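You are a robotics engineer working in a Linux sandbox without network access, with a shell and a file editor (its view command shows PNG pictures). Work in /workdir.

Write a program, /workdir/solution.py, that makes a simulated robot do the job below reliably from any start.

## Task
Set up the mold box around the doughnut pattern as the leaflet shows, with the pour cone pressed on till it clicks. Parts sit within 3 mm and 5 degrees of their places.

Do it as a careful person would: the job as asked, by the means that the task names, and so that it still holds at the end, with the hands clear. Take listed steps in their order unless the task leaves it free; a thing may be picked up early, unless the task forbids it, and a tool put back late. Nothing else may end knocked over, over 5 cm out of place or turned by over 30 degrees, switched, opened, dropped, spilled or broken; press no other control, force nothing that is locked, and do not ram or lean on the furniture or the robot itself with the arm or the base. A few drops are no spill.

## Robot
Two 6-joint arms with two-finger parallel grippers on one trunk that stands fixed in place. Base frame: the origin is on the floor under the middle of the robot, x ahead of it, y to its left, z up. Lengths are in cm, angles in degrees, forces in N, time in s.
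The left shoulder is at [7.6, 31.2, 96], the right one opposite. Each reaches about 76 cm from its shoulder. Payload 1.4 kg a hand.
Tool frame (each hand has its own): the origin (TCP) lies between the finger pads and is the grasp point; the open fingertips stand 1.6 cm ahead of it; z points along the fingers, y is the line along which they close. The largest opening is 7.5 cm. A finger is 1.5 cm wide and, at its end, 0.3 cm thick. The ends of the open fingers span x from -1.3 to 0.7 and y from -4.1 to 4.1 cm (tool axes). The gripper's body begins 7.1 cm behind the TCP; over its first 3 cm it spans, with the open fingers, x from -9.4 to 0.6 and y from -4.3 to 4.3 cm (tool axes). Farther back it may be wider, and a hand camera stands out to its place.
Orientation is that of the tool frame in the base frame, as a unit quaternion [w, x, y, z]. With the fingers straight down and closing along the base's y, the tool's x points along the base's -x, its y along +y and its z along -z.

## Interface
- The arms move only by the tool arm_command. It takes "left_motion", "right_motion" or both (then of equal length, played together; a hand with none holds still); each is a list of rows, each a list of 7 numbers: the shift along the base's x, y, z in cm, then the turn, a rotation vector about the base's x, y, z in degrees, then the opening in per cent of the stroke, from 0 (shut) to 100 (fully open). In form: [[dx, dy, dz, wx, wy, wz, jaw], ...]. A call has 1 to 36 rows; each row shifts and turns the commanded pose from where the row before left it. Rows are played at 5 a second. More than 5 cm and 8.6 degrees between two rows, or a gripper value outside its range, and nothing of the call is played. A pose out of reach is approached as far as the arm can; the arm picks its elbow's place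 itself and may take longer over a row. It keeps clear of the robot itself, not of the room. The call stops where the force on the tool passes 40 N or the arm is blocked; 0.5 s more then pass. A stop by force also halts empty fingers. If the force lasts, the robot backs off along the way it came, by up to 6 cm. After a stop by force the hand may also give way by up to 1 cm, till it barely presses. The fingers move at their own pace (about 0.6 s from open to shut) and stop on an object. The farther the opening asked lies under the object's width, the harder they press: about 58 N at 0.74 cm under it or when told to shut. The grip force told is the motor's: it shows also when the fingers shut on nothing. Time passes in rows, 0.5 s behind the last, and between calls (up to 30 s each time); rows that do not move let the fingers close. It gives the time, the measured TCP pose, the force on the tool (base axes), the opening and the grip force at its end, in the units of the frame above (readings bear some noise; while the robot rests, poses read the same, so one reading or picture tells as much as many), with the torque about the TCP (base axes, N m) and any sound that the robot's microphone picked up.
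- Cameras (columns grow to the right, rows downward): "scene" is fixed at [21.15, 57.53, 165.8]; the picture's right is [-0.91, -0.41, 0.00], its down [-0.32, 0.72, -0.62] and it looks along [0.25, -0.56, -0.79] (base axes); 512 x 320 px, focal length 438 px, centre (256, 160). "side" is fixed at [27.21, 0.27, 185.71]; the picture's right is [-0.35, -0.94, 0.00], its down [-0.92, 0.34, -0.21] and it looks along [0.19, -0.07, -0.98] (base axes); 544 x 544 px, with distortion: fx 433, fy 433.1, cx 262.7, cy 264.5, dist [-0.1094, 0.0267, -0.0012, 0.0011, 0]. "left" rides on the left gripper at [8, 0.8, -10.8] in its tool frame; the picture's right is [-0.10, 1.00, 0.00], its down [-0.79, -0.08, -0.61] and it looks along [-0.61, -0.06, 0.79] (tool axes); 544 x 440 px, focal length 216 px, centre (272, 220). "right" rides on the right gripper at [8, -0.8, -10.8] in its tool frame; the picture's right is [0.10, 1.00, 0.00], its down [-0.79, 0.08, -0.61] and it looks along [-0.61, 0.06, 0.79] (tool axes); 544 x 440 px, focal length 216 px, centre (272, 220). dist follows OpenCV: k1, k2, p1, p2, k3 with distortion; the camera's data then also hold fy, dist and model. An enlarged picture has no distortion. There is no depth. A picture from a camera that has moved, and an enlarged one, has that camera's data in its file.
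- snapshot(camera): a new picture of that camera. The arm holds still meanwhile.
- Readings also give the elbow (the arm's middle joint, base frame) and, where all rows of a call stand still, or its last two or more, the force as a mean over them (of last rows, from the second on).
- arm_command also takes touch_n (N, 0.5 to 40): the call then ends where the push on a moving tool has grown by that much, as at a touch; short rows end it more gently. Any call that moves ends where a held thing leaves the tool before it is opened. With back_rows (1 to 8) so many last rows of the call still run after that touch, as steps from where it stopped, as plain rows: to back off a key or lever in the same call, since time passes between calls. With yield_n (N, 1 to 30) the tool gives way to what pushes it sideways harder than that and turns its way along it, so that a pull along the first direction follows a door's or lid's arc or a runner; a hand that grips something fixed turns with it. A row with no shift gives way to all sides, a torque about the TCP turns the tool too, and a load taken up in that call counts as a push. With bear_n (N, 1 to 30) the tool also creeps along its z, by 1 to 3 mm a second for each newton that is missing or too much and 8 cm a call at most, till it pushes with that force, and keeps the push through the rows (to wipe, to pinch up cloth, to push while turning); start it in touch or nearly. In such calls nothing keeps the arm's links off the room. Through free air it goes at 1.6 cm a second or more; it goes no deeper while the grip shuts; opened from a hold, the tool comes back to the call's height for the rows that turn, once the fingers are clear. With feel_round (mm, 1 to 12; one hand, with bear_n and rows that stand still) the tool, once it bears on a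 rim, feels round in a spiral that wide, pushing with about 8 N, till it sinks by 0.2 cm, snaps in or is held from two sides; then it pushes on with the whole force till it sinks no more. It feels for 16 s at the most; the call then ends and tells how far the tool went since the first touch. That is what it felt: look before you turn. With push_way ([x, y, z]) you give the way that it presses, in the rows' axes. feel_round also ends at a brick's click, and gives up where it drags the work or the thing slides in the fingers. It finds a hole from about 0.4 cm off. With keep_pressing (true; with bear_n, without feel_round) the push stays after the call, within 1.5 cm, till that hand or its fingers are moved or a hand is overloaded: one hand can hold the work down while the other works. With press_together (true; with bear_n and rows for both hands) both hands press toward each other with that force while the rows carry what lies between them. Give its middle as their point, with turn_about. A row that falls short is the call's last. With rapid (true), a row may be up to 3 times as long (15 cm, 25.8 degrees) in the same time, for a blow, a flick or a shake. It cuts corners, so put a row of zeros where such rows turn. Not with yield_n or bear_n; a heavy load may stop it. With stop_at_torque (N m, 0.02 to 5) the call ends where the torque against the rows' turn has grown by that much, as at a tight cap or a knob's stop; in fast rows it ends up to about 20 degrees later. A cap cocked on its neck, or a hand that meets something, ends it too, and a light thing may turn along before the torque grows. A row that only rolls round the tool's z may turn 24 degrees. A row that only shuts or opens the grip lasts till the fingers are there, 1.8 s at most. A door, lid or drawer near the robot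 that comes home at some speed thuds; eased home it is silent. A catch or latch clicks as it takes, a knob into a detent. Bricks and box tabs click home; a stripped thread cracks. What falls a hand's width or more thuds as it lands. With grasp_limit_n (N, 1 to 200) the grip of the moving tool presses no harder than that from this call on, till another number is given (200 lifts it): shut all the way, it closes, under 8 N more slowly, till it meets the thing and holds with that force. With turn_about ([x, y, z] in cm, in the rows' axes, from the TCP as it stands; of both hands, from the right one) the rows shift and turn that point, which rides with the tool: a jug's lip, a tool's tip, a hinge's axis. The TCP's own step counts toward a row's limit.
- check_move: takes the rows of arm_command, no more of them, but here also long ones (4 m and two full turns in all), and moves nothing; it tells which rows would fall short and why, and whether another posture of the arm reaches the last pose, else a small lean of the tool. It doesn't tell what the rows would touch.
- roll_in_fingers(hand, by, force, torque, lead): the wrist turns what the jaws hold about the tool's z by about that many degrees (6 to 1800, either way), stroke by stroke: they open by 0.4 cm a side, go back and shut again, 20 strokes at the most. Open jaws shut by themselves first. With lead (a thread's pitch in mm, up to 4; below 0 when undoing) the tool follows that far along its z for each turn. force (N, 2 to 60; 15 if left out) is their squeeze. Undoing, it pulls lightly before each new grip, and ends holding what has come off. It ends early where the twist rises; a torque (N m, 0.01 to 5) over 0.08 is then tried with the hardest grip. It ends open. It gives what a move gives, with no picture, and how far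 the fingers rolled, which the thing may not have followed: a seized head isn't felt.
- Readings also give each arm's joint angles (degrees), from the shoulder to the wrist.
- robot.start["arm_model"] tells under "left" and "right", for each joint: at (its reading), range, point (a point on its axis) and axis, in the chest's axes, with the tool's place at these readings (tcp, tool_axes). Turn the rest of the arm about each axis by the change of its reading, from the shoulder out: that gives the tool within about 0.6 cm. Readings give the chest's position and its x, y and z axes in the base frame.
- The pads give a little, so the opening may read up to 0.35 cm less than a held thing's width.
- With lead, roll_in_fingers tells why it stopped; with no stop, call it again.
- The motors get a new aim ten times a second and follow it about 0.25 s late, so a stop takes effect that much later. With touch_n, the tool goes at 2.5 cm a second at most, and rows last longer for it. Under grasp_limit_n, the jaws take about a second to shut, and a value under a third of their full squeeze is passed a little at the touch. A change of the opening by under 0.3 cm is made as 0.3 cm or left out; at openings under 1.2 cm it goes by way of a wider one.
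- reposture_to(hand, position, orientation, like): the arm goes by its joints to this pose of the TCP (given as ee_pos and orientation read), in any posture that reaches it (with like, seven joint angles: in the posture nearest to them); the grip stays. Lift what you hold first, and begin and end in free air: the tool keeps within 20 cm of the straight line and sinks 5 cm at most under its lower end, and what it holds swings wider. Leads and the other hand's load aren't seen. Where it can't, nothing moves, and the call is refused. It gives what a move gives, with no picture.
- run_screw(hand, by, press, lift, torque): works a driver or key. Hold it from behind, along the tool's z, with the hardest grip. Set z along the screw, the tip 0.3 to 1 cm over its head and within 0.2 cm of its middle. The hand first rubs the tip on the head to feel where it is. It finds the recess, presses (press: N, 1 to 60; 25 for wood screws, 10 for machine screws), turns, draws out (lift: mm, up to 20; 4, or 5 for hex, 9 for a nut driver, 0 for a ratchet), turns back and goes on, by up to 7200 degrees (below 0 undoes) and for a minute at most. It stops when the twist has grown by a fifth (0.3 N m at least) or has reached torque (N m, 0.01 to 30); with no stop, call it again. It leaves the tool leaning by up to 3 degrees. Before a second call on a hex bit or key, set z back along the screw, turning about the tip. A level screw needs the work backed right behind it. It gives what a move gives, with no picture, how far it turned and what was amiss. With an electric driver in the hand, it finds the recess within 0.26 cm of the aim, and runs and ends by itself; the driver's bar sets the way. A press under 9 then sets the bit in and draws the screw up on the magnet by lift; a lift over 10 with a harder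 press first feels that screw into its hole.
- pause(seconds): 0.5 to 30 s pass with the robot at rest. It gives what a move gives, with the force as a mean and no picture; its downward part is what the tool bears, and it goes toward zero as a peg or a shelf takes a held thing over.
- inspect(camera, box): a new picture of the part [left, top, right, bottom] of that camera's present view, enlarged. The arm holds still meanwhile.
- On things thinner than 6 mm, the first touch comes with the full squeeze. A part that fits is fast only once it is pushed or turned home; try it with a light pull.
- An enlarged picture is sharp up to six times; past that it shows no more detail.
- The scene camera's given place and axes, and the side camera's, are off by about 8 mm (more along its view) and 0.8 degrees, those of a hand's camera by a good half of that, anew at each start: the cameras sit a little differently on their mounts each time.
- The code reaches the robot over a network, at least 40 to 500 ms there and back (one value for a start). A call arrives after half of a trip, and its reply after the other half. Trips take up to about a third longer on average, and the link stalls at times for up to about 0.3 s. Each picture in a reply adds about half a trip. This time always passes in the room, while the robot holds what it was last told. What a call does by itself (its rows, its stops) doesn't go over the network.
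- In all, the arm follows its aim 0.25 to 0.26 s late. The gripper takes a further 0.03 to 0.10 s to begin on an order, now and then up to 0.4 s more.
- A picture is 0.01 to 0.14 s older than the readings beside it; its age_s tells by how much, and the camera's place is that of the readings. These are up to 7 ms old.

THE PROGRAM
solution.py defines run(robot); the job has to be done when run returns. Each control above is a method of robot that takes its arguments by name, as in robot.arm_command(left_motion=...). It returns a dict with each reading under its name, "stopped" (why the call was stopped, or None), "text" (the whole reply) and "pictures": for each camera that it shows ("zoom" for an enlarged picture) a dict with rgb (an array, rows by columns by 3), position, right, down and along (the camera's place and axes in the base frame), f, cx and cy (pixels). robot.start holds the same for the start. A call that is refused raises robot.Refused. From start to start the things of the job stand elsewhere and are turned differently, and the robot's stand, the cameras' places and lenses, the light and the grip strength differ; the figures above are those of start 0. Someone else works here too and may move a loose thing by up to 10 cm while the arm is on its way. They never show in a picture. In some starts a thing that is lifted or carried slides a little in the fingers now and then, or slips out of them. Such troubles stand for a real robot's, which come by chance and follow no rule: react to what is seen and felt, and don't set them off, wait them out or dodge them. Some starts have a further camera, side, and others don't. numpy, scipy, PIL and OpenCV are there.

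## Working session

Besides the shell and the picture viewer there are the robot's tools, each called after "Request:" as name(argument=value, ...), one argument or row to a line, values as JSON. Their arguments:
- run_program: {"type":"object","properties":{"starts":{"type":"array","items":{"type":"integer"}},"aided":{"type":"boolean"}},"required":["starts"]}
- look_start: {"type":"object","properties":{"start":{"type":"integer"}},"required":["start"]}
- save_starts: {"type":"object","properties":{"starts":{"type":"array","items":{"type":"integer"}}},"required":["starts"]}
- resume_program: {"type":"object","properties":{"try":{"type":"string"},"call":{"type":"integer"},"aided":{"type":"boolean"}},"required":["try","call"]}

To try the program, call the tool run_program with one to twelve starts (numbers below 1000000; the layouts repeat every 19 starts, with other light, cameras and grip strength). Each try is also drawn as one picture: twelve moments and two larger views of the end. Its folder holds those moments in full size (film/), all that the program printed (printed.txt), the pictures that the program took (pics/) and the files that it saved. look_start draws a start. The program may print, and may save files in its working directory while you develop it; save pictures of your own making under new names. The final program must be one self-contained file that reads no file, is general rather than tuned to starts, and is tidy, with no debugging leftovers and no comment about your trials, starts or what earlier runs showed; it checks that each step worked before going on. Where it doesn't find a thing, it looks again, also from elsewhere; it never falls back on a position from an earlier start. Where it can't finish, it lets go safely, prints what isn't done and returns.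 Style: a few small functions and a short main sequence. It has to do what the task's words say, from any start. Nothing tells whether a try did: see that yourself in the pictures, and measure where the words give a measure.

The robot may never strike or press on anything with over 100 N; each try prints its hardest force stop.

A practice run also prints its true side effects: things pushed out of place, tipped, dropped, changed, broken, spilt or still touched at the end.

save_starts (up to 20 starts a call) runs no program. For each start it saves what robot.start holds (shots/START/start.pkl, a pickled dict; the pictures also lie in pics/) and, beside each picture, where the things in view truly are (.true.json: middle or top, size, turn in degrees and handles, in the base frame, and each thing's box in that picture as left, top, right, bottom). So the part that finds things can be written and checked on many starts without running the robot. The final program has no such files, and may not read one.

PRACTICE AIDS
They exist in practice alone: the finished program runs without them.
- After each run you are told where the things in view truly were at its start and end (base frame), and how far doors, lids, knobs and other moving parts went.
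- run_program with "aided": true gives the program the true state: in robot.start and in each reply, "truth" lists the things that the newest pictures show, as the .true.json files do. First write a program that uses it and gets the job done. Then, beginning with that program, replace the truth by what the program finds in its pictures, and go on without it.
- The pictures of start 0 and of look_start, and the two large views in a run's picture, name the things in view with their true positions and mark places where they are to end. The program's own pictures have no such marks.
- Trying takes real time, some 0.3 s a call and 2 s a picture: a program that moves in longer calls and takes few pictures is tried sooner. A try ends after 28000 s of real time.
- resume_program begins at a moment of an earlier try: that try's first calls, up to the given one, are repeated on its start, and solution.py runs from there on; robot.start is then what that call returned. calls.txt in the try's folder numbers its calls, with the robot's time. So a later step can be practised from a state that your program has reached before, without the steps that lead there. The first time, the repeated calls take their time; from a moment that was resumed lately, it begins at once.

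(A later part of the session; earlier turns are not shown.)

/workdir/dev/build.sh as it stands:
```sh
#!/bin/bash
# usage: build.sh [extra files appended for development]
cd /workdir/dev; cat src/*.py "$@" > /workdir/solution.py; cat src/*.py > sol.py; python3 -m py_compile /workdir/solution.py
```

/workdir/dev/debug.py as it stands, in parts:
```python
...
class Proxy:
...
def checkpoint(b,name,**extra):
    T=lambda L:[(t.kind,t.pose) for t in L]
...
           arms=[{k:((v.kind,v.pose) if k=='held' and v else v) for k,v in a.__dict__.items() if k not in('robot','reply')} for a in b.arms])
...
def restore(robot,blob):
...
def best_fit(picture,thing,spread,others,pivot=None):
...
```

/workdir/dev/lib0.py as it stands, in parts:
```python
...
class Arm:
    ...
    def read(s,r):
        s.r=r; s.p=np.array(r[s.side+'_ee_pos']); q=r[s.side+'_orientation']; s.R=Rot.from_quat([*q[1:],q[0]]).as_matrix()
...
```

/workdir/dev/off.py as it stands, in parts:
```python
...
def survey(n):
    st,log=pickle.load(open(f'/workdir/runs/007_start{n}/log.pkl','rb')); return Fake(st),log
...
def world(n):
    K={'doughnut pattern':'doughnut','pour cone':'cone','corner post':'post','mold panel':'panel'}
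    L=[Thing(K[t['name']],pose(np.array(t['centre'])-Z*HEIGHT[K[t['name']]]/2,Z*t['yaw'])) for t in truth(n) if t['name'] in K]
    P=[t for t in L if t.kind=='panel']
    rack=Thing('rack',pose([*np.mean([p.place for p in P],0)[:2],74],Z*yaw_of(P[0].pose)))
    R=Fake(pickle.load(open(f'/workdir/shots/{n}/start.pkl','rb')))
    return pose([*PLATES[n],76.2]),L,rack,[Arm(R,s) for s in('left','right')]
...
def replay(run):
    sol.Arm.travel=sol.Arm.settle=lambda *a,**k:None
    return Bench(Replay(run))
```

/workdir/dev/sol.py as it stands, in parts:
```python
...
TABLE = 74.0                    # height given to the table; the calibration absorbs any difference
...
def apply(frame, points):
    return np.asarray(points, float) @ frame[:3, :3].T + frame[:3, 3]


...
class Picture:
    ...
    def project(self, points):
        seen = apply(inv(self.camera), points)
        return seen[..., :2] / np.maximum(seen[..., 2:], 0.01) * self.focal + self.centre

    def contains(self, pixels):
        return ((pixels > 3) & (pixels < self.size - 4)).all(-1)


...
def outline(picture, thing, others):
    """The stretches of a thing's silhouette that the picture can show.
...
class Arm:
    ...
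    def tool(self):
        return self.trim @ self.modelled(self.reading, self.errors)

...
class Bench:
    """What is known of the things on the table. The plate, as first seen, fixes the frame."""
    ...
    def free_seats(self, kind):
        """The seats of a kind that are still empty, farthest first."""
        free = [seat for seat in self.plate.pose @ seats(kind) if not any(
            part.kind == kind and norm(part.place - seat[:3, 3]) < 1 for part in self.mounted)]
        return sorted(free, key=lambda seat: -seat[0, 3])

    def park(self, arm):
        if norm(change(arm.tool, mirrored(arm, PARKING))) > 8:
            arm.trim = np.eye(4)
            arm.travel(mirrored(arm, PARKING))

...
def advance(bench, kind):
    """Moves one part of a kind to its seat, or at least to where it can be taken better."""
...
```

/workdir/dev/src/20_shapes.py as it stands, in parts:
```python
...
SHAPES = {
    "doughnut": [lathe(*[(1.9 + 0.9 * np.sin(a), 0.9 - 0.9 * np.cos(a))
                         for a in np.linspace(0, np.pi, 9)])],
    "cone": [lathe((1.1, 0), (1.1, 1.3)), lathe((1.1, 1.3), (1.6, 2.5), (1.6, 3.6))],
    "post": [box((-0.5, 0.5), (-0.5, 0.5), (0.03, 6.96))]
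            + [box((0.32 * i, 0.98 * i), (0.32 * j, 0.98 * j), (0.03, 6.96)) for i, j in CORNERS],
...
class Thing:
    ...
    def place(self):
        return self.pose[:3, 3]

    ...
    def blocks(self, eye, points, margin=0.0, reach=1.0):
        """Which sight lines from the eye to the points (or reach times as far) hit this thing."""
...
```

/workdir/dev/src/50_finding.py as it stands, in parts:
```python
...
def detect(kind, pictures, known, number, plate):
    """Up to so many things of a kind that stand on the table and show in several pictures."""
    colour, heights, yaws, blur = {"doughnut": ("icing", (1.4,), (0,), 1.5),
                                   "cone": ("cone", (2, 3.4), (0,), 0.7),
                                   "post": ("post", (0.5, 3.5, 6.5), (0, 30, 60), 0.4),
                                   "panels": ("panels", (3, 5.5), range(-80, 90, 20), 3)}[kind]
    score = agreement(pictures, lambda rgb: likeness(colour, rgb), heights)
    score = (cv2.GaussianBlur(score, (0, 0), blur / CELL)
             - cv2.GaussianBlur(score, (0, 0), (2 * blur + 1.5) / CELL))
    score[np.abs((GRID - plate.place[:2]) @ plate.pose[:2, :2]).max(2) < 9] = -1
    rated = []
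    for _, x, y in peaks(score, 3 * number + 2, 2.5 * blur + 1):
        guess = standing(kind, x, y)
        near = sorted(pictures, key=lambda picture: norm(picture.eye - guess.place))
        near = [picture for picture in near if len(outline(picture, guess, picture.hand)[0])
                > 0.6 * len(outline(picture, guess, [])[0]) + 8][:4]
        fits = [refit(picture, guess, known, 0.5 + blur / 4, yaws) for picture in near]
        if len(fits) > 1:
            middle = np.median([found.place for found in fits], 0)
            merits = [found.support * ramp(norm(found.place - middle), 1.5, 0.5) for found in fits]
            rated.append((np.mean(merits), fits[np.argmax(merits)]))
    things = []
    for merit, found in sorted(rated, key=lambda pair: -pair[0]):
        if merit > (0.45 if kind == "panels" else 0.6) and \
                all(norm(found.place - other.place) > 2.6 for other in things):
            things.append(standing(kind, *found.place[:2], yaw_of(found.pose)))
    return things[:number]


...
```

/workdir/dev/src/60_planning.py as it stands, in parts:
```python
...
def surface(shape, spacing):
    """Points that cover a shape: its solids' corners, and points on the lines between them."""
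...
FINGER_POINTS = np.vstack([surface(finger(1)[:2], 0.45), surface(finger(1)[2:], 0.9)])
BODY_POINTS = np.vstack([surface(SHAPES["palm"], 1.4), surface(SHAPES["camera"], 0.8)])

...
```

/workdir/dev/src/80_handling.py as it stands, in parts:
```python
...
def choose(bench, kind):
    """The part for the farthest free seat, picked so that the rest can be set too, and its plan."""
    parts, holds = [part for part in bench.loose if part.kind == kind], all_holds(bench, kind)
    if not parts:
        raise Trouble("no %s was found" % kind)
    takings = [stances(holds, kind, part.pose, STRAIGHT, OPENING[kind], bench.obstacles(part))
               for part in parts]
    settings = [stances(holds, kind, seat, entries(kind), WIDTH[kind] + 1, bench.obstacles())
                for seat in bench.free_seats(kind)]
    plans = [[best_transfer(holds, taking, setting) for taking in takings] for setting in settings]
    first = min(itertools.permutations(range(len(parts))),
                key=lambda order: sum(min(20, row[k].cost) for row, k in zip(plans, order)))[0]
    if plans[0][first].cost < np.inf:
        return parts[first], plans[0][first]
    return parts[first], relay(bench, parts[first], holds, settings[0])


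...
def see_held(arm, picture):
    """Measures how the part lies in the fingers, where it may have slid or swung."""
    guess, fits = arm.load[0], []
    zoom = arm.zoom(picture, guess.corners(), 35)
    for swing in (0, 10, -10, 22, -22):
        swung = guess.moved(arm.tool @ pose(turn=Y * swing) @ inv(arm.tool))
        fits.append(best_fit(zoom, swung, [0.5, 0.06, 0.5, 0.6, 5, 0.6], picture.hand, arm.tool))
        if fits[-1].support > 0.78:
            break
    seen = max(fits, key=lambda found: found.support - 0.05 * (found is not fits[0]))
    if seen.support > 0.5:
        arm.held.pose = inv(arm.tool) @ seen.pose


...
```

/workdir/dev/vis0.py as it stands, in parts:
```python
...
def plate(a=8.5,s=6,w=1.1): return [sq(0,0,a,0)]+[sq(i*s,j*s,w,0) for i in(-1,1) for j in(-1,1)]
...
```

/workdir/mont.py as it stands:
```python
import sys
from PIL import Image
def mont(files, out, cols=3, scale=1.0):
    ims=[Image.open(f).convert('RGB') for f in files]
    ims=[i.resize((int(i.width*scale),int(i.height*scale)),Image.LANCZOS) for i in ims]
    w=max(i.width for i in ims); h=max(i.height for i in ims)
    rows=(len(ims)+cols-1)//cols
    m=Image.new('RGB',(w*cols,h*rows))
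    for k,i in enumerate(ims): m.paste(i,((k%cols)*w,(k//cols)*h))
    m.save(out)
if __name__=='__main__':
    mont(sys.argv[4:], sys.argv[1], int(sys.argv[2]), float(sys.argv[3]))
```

```bash
cd /workdir/dev; cat debug.py; echo ------; cat m1.py; echo ------; cat m2.py; echo -----; cat off.py; echo -----; cat t21.py; echo ----; cat ck.sh; cat rep.py; ls /workdir /workdir/runs | tail -60
```

```text
import pickle, time, os
np.set_printoptions(precision=2,suppress=True,linewidth=200)
_fit=fit; DBG={'n':0,'on':True}
def overlay(pic,things,others=()):
    im=np.clip(pic.rgb*130,0,255).astype(np.uint8)
    for k,t in enumerate(things):
        P,N=outline(pic,t,[o for o in others if o is not t])
        for u in pic.project(P): cv2.circle(im,tuple(int(v) for v in np.round(u*16)),10,((255,0,0),(0,255,0))[k%2],-1,cv2.LINE_AA,4)
    return im
def fit(picture,thing,spread,others=(),span=12,pivot=None,riders=()):
    r=_fit(picture,thing,spread,others,span,pivot,riders)
    if DBG['on']:
        DBG['n']+=1; os.makedirs('fits',exist_ok=True); name='fits/%03d_%s'%(DBG['n'],thing.kind)
        G=[r]+[t.moved(r.pose@inv(thing.pose)) for t in riders]; im=overlay(picture,G,list(others)+G); cv2.putText(im,'%d %s %.2f %d'%(DBG['n'],thing.kind,r.support,r.count),(4,18),0,0.6,(255,255,0),2)
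        cv2.imwrite(name+'.jpg',im[...,::-1],[1,92])
        P=thing.pose if pivot is None else pivot
        if DBG.get('all'): print('  fit',DBG['n'],thing.kind,'%.2f'%r.support,int(r.count),'sw %.1f'%r.swell,change(np.eye(4),inv(P)@r.pose@inv(thing.pose)@P))
    return r
def quiet(f):
    def g(*a,**k):
        was=DBG['on']; DBG['on']=False
        try: return f(*a,**k)
        finally: DBG['on']=was
    return g
Bench.survey=quiet(Bench.survey)
def showplan(p):
    c,a,g,s,e=p
    return 'NONE' if a is None else f"{a.side} cost {c:.1f} tilt {180-tilt_of(g):.0f} along {g[0,3]:.1f} heading {yaw_of(s):.0f}>{yaw_of(e):.0f}"
def tail(arm): 
    t=arm.reply['text']; i=t.find('clock'); return t[:i][:300].replace('\n',' ')
class Proxy:
    def __init__(s,r,n=0): s.r=r; s.n=n; s.start=r.start; s.Refused=r.Refused; s.log=open('replies.txt','w')
    def __getattr__(s,k):
        def f(**a):
            s.n+=1; x=getattr(s.r,k)(**a)
            if k not in('snapshot','inspect'): s.log.write(f'--- {s.n} {k}\n'+x['text']+'\n'); s.log.flush()
            return x
        return f
def checkpoint(b,name,**extra):
    T=lambda L:[(t.kind,t.pose) for t in L]
    d=dict(plate=b.plate.pose,loose=T(b.loose),mounted=T(b.mounted),fixtures=T(b.fixtures),vacated=b.vacated,extra=extra,n=b.arms[0].robot.n,
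           arms=[{k:((v.kind,v.pose) if k=='held' and v else v) for k,v in a.__dict__.items() if k not in('robot','reply')} for a in b.arms])
    pickle.dump(d,open(f'ck_{name}.pkl','wb')); None
def restore(robot,blob):
    import base64; d=pickle.loads(base64.b64decode(blob)); b=Bench.__new__(Bench); robot.n=d['n']
    b.plate=Thing('plate',d['plate']); b.arms=[]
    for k in('loose','mounted','fixtures'): setattr(b,k,[Thing(*t) for t in d[k]])
    b.vacated=d.get('vacated',[])
    if 'vacated' not in d: b.mounted=[t.moved(b.plate.pose) for t in b.mounted]
    for f in d['arms']:
        a=Arm.__new__(Arm); a.sag=np.zeros(6); a.held=None; a.__dict__.update(f); a.robot=robot; a.held=a.held and Thing(*a.held); b.arms.append(a)
    return b,d['extra']
def tail(arm):
    return ' '.join(l for l in arm.reply['text'].split('\n') if not l.startswith(('left','right','chest','clock')))[:330]
_send=Arm.send; SENDS=[]
def send(s,*a,**k):
    r=_send(s,*a,**k); SENDS.append((s.side,s.base,s.aim,s.reading,s.force,np.array(s.reply[s.side+'_wrist_torque']),s.reply[s.side+'_joint angles'],s.sag.copy())); pickle.dump(SENDS,open('sends.pkl','wb')); return r
Arm.send=send

_best_fit=best_fit
def best_fit(picture,thing,spread,others,pivot=None):
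    was=DBG['on']; DBG['on']=False; r=_best_fit(picture,thing,spread,others,pivot); DBG['on']=was
    DBG['n']+=1; os.makedirs('fits',exist_ok=True); name='fits/%03d_%s'%(DBG['n'],thing.kind)
    im=overlay(picture,[r],others); cv2.putText(im,'%d %s %.2f %d'%(DBG['n'],thing.kind,r.support,r.count),(4,18),0,0.6,(255,255,0),2); cv2.imwrite(name+'.jpg',im[...,::-1],[1,90])
    P=thing.pose if pivot is None else pivot; d=change(np.eye(4),inv(P)@r.pose@inv(thing.pose)@P)
    if r.support<.65 or norm(d[:3])>.7 or DBG.get('all'): print('  bfit',DBG['n'],thing.kind,'held' if pivot is not None else '','%.2f'%r.support,int(r.count),d.round(1))
    pickle.dump((picture.data,picture.camera,picture.data['rgb'][5,5]/picture.rgb[5,5],(thing.kind,thing.pose),spread,[(o.kind,o.pose) for o in others],pivot),open(name+'.pkl','wb'))
    return r
------
def work(b):
    for kind in ('doughnut','cone','post','panel'):
        while b.free_seats(kind):
            checkpoint(b,'%d'%b.arms[0].robot.n)
            try: advance(b,kind)
            except Trouble as e:
                print('TROUBLE #%d'%b.arms[0].robot.n,e,[round(a.tool[2,3]-TABLE,1) for a in b.arms]); checkpoint(b,'t%d'%b.arms[0].robot.n)
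                if 'not where' not in str(e) or DBG.get('again',0)>2: return
                DBG['again']=DBG.get('again',0)+1; b.survey()
    for a in b.arms: b.park(a)
def run(robot):
    robot=Proxy(robot)
    if 'BLOB' in globals(): b,x=restore(robot,BLOB)
    else: b=Bench(robot); b.survey()
    work(b)
------
def showplan(p):
    if p.cost>99: return 'NONE'
    return f"{p.arm.side[0]}{p.cost:.1f} t{180-tilt_of(p.grip):.0f} a{p.grip[0,3]:.0f} h{yaw_of(p.start@p.grip@pose(turn=Y*180)):.0f}>{yaw_of(p.goal@p.grip@pose(turn=Y*180)):.0f} {p.start[:2,3].round(0)}>{p.goal[:2,3].round(0)}"+(' L%.0f'%tilt_of(p.last) if tilt_of(p.last)>1 else '')+('' if p.stages else ' RELAY')
_choose=choose
def choose(b,kind):
    r=_choose(b,kind); print('#%d'%b.arms[0].robot.n,kind,showplan(r[1])); return r
_enter=enter
def enter(arm,seat,stages):
    r=_enter(arm,seat,stages); o=offset_from(arm,seat); k=arm.held.kind
    if DBG.get('enter') or not (abs(o)<STARTED[k]).all(): print('  entered',o,(abs(o)<STARTED[k]).all())
    return r
_let_go=let_go
def let_go(arm):
    if DBG.get('enter'): print('  letgo z %.2f'%arm.load[0].place[2],arm.force.round(0))
    _let_go(arm)
-----
import pickle, numpy as np, cv2, json, glob, time
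from sol import *
np.set_printoptions(precision=2,suppress=True,linewidth=200)
class Fake:
    def __init__(s,start): s.start=start; s.next=None
    def snapshot(s,camera): return {'pictures':{camera:s.next}}
def survey(n):
    st,log=pickle.load(open(f'/workdir/runs/007_start{n}/log.pkl','rb')); return Fake(st),log
def truth(n):
    out={}
    for f in glob.glob(f'/workdir/shots/{n}/pics/*.true.json'):
        d=json.load(open(f)); d=d if isinstance(d,list) else d.get('things',d)
        for t in d: out[(t['name'],tuple(t.get('middle',t.get('top'))))]=t
    return list(out.values())
def draw(pic,things,others=(),scale=1,cols=((255,0,0),(0,255,0),(255,255,0),(0,255,255))):
    im=np.clip(pic.rgb*130,0,255).astype(np.uint8)
    im=cv2.resize(im,None,fx=scale,fy=scale,interpolation=cv2.INTER_CUBIC)
    for k,t in enumerate(things):
        P,N=outline(pic,t,others)
        for u in (pic.project(P)+.5)*scale-.5: cv2.circle(im,tuple(int(v) for v in np.round(u*16)),10,cols[k%len(cols)],-1,cv2.LINE_AA,4)
    return im
def sheet(ims,name,cols=4,size=None):
    if size: ims=[cv2.resize(i,size,interpolation=cv2.INTER_AREA) for i in ims]
    h=max(i.shape[0] for i in ims); w=max(i.shape[1] for i in ims)
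    M=np.zeros((h*((len(ims)+cols-1)//cols),w*cols,3),np.uint8)
    for k,i in enumerate(ims): M[k//cols*h:k//cols*h+i.shape[0],k%cols*w:k%cols*w+i.shape[1]]=i
    cv2.imwrite('/workdir/pics/'+name+'.png',M[...,::-1])
def truth(n):
    out={}
    for f in glob.glob(f'/workdir/shots/{n}/pics/*.true.json'):
        for t in json.load(open(f))['things']: out[(t['name'],tuple(t['centre']))]=t
    return list(out.values())
Fake.inspect=lambda s,camera,box:{'pictures':{'zoom':s.zoom}}
PLATES={0:(52.8,5.5),1:(47.8,.5),2:(47.8,-9.5),3:(47.8,.5),4:(47.8,-9.5),5:(47.8,.5),6:(57.8,.5),7:(47.8,5.5),8:(52.8,5.5),9:(47.8,5.5),10:(52.8,5.5),11:(47.8,10.5),12:(47.8,.5),13:(52.8,5.5),14:(52.8,5.5),15:(52.8,10.5),16:(47.8,.5),17:(52.8,5.5),18:(57.8,-9.5)}
def world(n):
    K={'doughnut pattern':'doughnut','pour cone':'cone','corner post':'post','mold panel':'panel'}
    L=[Thing(K[t['name']],pose(np.array(t['centre'])-Z*HEIGHT[K[t['name']]]/2,Z*t['yaw'])) for t in truth(n) if t['name'] in K]
    P=[t for t in L if t.kind=='panel']
    rack=Thing('rack',pose([*np.mean([p.place for p in P],0)[:2],74],Z*yaw_of(P[0].pose)))
    R=Fake(pickle.load(open(f'/workdir/shots/{n}/start.pkl','rb')))
    return pose([*PLATES[n],76.2]),L,rack,[Arm(R,s) for s in('left','right')]
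import os, sol
class Replay:
    """Serves the pictures of a run in order, from a call number on."""
    def __init__(s,run,first=1):
        s.dir=f'/workdir/runs/{run}/pics/'; n=int(run.split('start')[1])%19
        s.start=pickle.load(open(f'/workdir/shots/{n}/start.pkl','rb'))
        s.files=[f[:-5] for f in sorted(os.listdir(s.dir)) if f.endswith('.json') and 'true' not in f and int(f.split('_')[0])>=first]
    def serve(s,name):
        while not s.files[0].endswith(name): s.files.pop(0)
        f=s.files.pop(0); d=json.load(open(s.dir+f+'.json')); d['rgb']=cv2.imread(s.dir+f+'.png')[...,::-1].copy(); return {'pictures':{name:d}}
    def snapshot(s,camera): return s.serve(camera)
    def inspect(s,camera,box): return s.serve('zoom')
def replay(run):
    sol.Arm.travel=sol.Arm.settle=lambda *a,**k:None
    return Bench(Replay(run))
-----
from off import *
import sys
_r=sol.refit; ims=[]
def refit(p,t,o,*a):
    r=_r(p,t,o,*a)
    if t.kind=='panels': print(t.place[:2],r.place,'%.0f %.2f'%(yaw_of(r.pose),r.support)); ims.append(draw(p,[r],p.hand))
    return r
sol.refit=refit
b=replay(sys.argv[1]); b.survey(); print([(t.kind,t.place[:2].round(1)) for t in b.loose]); sheet(ims[:8],'a',4,(408,330))
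----
#!/bin/bash
# usage: ck.sh runfolder name -> blob.py
echo "BLOB='$(base64 -w0 /workdir/runs/$1/ck_$2.pkl)'" > /workdir/dev/blob.py
python3 -c "import pickle;print('call',pickle.load(open('/workdir/runs/$1/ck_$2.pkl','rb'))['n'])"
import re,sys
t=open(f'/workdir/runs/{sys.argv[1]}/replies.txt').read().split('--- '); lo,hi=int(sys.argv[2]),int(sys.argv[3]); S=sys.argv[4] if len(sys.argv)>4 else 'right'
for b in t[1:]:
    n=int(b.split()[0])
    g=lambda k:re.search(k+r': (.*)',b).group(1)
    if lo<=n<=hi: print(n,g('clock'),g(S+'_ee_pos'),g(S+'_finger_gap'),g(S+'_gripper_force'),g(S+'_ft_force'),' '.join(l for l in b.split('\n')[1:] if not l.startswith(('left','right','chest','clock')))[:150])
/workdir:
__pycache__
dev
mont.py
pics
runs
shots
solution.py
start0

/workdir/runs:
002_start0
003_start0
004_start0
005_start0
006_start1
006_start2
006_start6
007_start10
007_start13
007_start18
007_start2
007_start6
007_start7
008_start1
009_start0
010_start0
011_start12
011_start3
011_start5
012_start0
013_start0
014_start0
015_start0
016_start0
017_start0
018_start0
019_start0
020_start0
021_start0
022_start0
023_start0
024_start0
025_start3
025_start8
026_start3
026_start8
027_start8
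028_start8
029_start8
030_start8
031_start8
032_start8
033_start8
034_start19
034_start20
034_start21
034_start25
034_start34
034_start37
```

View /workdir/start0/pics/000_side.png

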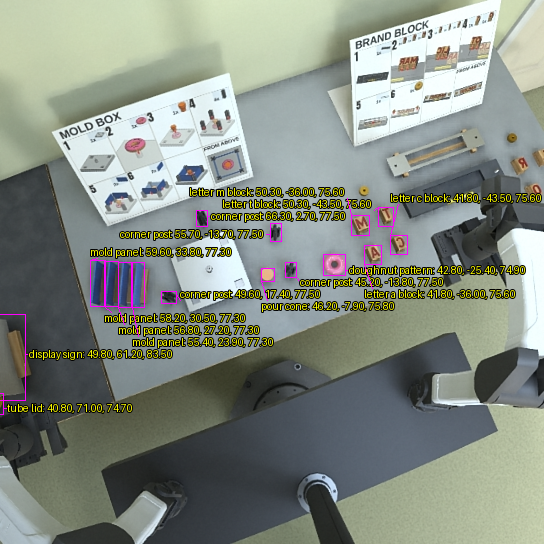

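```bash
cd /workdir/dev; ./build.sh debug.py m2.py m1.py; export OMP_NUM_THREADS=1; time python3 t21.py 034_start25; ls /workdir/runs/034_start25 /workdir/runs/034_start25/pics | head -80
```

```text
[45.5 21. ] [45.12 22.34 74.4 ] 37 0.76
[45.5 21. ] [46.86 19.79 74.42] 38 0.77
[45.5 21. ] [47.92 21.25 74.48] 38 0.77
[45.5 21. ] [46.78 19.89 74.46] 37 0.65
[49.   13.25] [49.   13.25 74.5 ] -80 0.00
[49.   13.25] [50.45 12.94 74.55] 33 0.09
[49.   13.25] [49.18 14.04 74.54] 21 0.12
[49.   13.25] [50.95 14.1  74.51] 37 0.25
[90.25  7.5 ] [90.85  8.76 74.52] 42 0.20
[90.25  7.5 ] [89.85  7.58 74.47] -72 0.36
[90.25  7.5 ] [89.89  9.28 74.47] 65 0.18
[90.25  7.5 ] [90.56  6.13 74.49] -77 0.22
[46.25 29.5 ] [45.58 27.83 74.48] 38 0.14
[46.25 29.5 ] [43.95 27.7  74.51] 11 0.08
[46.25 29.5 ] [46.75 28.44 74.5 ] -53 0.19
[46.25 29.5 ] [46.3  28.67 74.49] 40 0.15
[54.   20.25] [53.87 19.96 74.49] 38 0.09
[54.   20.25] [53.38 20.67 74.5 ] 56 0.11
[54.   20.25] [53.3  20.45 74.49] 38 0.14
[54.   20.25] [52.94 20.16 74.48] 39 0.11
[('doughnut', array([37.8, -9.2])), ('cone', array([ 46.5, -11.7])), ('post', array([ 48.4, -22.8])), ('post', array([70.3,  7.4])), ('post', array([ 54.8, -17.5])), ('post', array([ 62.8, -24.1]))]
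/workdir/runs/034_start25:
calls.txt
ck_120.pkl
ck_146.pkl
ck_170.pkl
ck_197.pkl
ck_222.pkl
ck_68.pkl
ck_93.pkl
ck_t222.pkl
film
film.png
fits
pics
printed.txt
replies.txt
sends.pkl
solution.py

/workdir/runs/034_start25/pics:
000_left.json
000_left.png
000_right.json
000_right.png
000_scene.json
000_scene.png
000_side.json
000_side.png
005_left.json
005_left.png
006_zoom.json
006_zoom.png
013_left.json
013_left.png
020_left.json
020_left.png
027_left.json
027_left.png
031_left.json
031_left.png
035_left.json
035_left.png
041_left.json
041_left.png
048_left.json
048_left.png
057_right.json
057_right.png
058_zoom.json
058_zoom.png
062_right.json
062_right.png
066_right.json
066_right.png
070_right.json
070_right.png
073_right.json
073_right.png
080_right.json
080_right.png
086_right.json
086_right.png
091_right.json
091_right.png
094_right.json
094_right.png
095_zoom.json
095_zoom.png
103_right.json
103_right.png
109_right.json
109_right.png
110_zoom.json
110_zoom.png
123_right.json
123_right.png
124_zoom.json
124_zoom.png
133_right.json
133_right.png
real	0m16.696s
user	0m16.203s
sys	0m0.673s
```

```bash
cd /workdir; python3 mont.py pics/a.png 4 0.7 $(ls runs/034_start25/pics/0*_left.png runs/034_start25/pics/0*_right.png | grep -v 000_ | sort | head -16); head -30 runs/034_start25/calls.txt; cat runs/034_start25/printed.txt | head -30
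```

```text
1 3.6 s arm_command
2 8.2 s arm_command
3 11.6 s arm_command
4 11.6 s snapshot
5 12.5 s inspect
6 14.6 s arm_command
7 18.0 s arm_command
8 21.4 s arm_command
9 24.8 s arm_command
10 24.8 s snapshot
11 28.1 s arm_command
12 31.5 s arm_command
13 34.9 s arm_command
14 38.3 s arm_command
15 38.4 s snapshot
16 42.3 s arm_command
17 45.6 s arm_command
18 49.0 s arm_command
19 52.4 s arm_command
20 52.5 s snapshot
21 55.4 s arm_command
22 58.8 s arm_command
23 58.8 s snapshot
24 61.7 s arm_command
25 65.1 s arm_command
26 65.2 s snapshot
27 69.3 s arm_command
28 72.7 s arm_command
29 76.0 s arm_command
30 76.1 s snapshot
#68 doughnut r2.4 t30 a-1 h45>36 [38. -9.]>[58.  2.]
  bfit 2 doughnut held 0.75 234 [-0.5 -0.7  0.5  0.7 -0.7 -0.7]
#93 cone r0.5 t35 a-0 h30>36 [ 47. -12.]>[58.  2.]
#120 post r0.7 t50 a0 h-15>6 [ 55. -17.]>[64. -3.]
#146 post l0.6 t50 a0 h-66>6 [ 48. -23.]>[63.  9.]
  bfit 23 post held 0.55 99 [-0.3  0.   0.3  0.1 -8.8 -0.2]
#170 post r0.3 t50 a0 h8>6 [ 63. -24.]>[52. -5.]
#197 post l2.8 t55 a0 h-22>6 [70.  7.]>[51.  7.]
  bfit 31 post held 0.77 119 [ 0.1 -0.7 -0.1 -0.3 -0.   3.7]
TROUBLE #222 no panel was found [np.float64(10.0), np.float64(27.0)]
```

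View /workdir/pics/a.png

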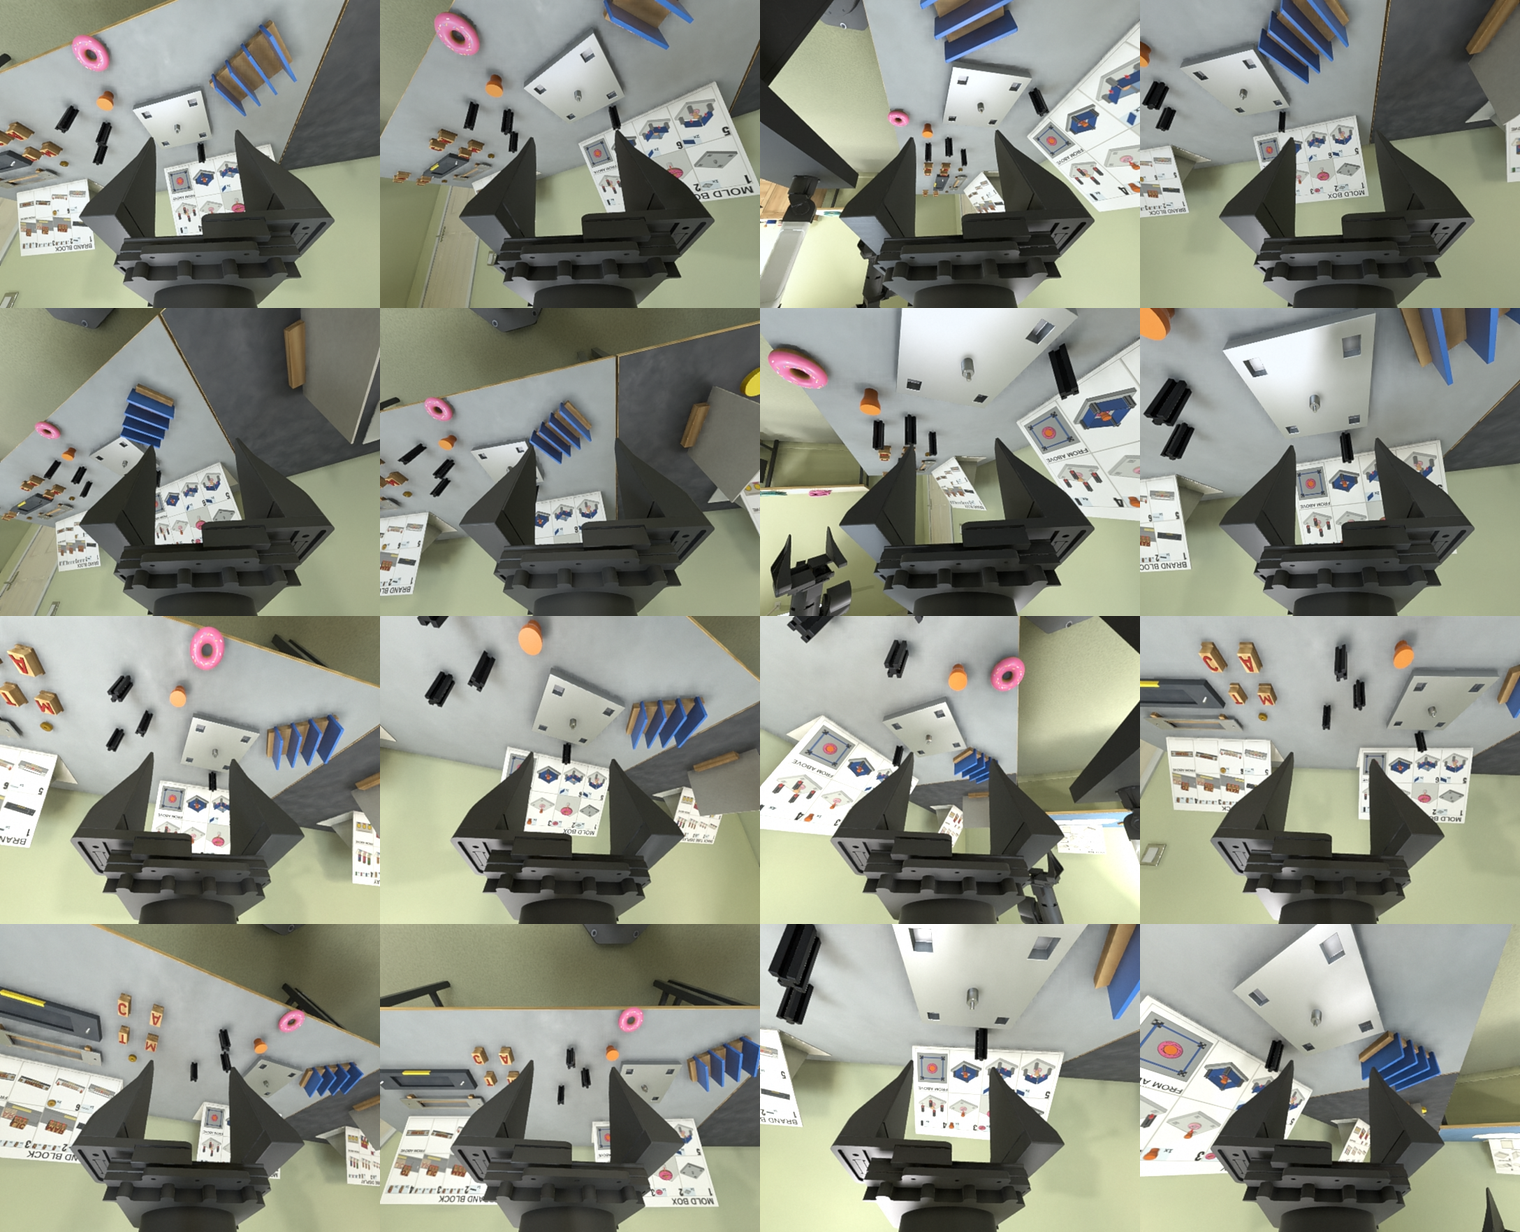

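```bash
cd /workdir/dev; cp -r src src_ctx4; python3 - <<'E'
import re
def sub(f,a,b):
    s=open(f).read(); assert a in s,(f,a); open(f,'w').write(s.replace(a,b))
sub('src/50_finding.py','''        near = sorted(pictures, key=lambda picture: norm(picture.eye - guess.place))
        near = [picture for picture in near if len(outline(picture, guess, picture.hand)[0])
                > 0.6 * len(outline(picture, guess, [])[0]) + 8][:4]
        fits = [refit(picture, guess, known, 0.5 + blur / 4, yaws) for picture in near]
''','''        fits = [refit(picture, guess, known, 0.5 + blur / 4, yaws)
                for picture in showing(pictures, guess, known)[:4]]
''')
sub('src/50_finding.py','''def refit(''','''def showing(pictures, thing, others):
    """The pictures that show most of a thing, the best first."""
    points = apply(thing.pose, surface(thing.shape, thing.radius / 4))

    def share(picture):
        seen = picture.contains(picture.project(points))
        for other in others + picture.hand:
            seen &= ~other.blocks(picture.eye, points)
        return seen.mean()

    rated = [(share(picture), norm(picture.eye - thing.place), picture) for picture in pictures]
    return [picture for seen, _, picture in sorted(rated, key=lambda r: r[1] / (r[0] + 0.01) ** 4)
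            if seen > 0.6]


def refit(''')
sub('src/60_planning.py','''BODY_POINTS = np.vstack([surface(SHAPES["palm"], 1.4), surface(SHAPES["camera"], 0.8)])''',
'''BODY_POINTS = np.vstack([surface(SHAPES["palm"], 1.4), surface(SHAPES["camera"], 0.8) + 0.6 * X])''')
sub('src/80_handling.py','''    if plans[0][first].cost < np.inf:
        return parts[first], plans[0][first]
''','''    if plans[0][first].cost < np.inf:
        return parts[first], plans[0][first]
''')
sub('src/80_handling.py','''        fits.append(best_fit(zoom, swung, [0.5, 0.06, 0.5, 0.6, 5, 0.6], picture.hand, arm.tool))
        if fits[-1].support > 0.78:''','''        fits.append(best_fit(zoom, swung, [0.5, 0.05, 0.5, 0.3, 5, 0.3], picture.hand, arm.tool))
        if fits[-1].support > 0.72:''')
E
./build.sh debug.py m2.py m1.py; export OMP_NUM_THREADS=1
cat > t22.py <<'E'
from off import *
import sys,re
for run in sys.argv[1:]:
    t0=time.time(); b=replay(run); b.survey(); n=int(run.split('start')[1])%19
    P,L,rack,_=world(n); s=''
    for t in L:
        c=[x for x in b.loose if x.kind==t.kind]
        d=min((x.place[:2]-b.plate.place[:2]-(t.place[:2]-P[:2,3]) for x in c),key=norm) if c else np.array([99,99])
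        s+=' %s%.1f'%(t.kind[:2],norm(d))
    print(run,len(b.loose),s,'%.0fs'%(time.time()-t0))
E
python3 t22.py 034_start25 034_start37 034_start19 & python3 t22.py 034_start21 034_start20 034_start34; wait
```

```text
034_start25 10  do2.2 po1.6 po2.7 po2.8 po2.0 pa2.4 pa2.0 pa1.6 pa1.3 co1.8 17s
034_start37 10  do0.6 po0.6 po1.1 po0.3 po0.9 pa0.8 pa0.7 pa0.6 pa0.5 co1.0 14s
034_start19 10  do1.0 po0.2 po0.5 po0.6 po0.8 pa1.3 pa1.1 pa1.0 pa0.9 co0.6 15s
034_start21 10  do0.4 po0.2 po0.6 po0.4 po0.4 pa0.2 pa0.2 pa0.2 pa0.3 co0.3 17s
034_start20 10  do1.0 po0.8 po0.5 po2.1 po1.9 pa1.3 pa1.2 pa1.0 pa0.9 co2.1 15s
034_start34 10  do1.6 po0.9 po0.8 po1.5 po0.5 pa1.1 pa1.0 pa0.9 pa0.8 co1.6 14s
```

```bash
cd /workdir/dev; cat > m1.py <<'E'
def work(b):
    for kind in ('doughnut','cone','post','panel'):
        while b.free_seats(kind):
            checkpoint(b,'%d'%b.arms[0].robot.n)
            try: advance(b,kind)
            except Trouble as e:
                print('TROUBLE #%d'%b.arms[0].robot.n,e,[round(float(a.tool[2,3]-TABLE),1) for a in b.arms]); checkpoint(b,'t%d'%b.arms[0].robot.n)
                if not any(w in str(e) for w in('not where','slipped')) or DBG.get('again',0)>2: return
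                DBG['again']=DBG.get('again',0)+1; b.survey()
    for a in b.arms: b.park(a)
def run(robot):
    robot=Proxy(robot)
    if 'BLOB' in globals(): b,x=restore(robot,BLOB)
    else: b=Bench(robot); b.survey()
    work(b)
E
sed -i "s/if r.support<.65 or norm(d\[:3\])>.7 or DBG.get('all'):/if DBG.get('all'):/" debug.py
sed -i "s/r=_choose(b,kind); print('#%d'%b.arms\[0\].robot.n,kind,showplan(r\[1\])); return r/r=_choose(b,kind); log('#%d'%b.arms[0].robot.n,kind,showplan(r[1])); return r/; s/if DBG.get('enter') or not (abs(o)<STARTED\[k\]).all(): print('  entered'/if True: log('  entered'/" m2.py
cat >> debug.py <<'E'
def log(*a):
    print(*a,file=open('log.txt','a'))
    if DBG.get('loud'): print(*a)
E
cat m2.py; ./build.sh debug.py m2.py m1.py
```

```text
def showplan(p):
    if p.cost>99: return 'NONE'
    return f"{p.arm.side[0]}{p.cost:.1f} t{180-tilt_of(p.grip):.0f} a{p.grip[0,3]:.0f} h{yaw_of(p.start@p.grip@pose(turn=Y*180)):.0f}>{yaw_of(p.goal@p.grip@pose(turn=Y*180)):.0f} {p.start[:2,3].round(0)}>{p.goal[:2,3].round(0)}"+(' L%.0f'%tilt_of(p.last) if tilt_of(p.last)>1 else '')+('' if p.stages else ' RELAY')
_choose=choose
def choose(b,kind):
    r=_choose(b,kind); log('#%d'%b.arms[0].robot.n,kind,showplan(r[1])); return r
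_enter=enter
def enter(arm,seat,stages):
    r=_enter(arm,seat,stages); o=offset_from(arm,seat); k=arm.held.kind
    if True: log('  entered',o,(abs(o)<STARTED[k]).all())
    return r
_let_go=let_go
def let_go(arm):
    if DBG.get('enter'): print('  letgo z %.2f'%arm.load[0].place[2],arm.force.round(0))
    _let_go(arm)
```

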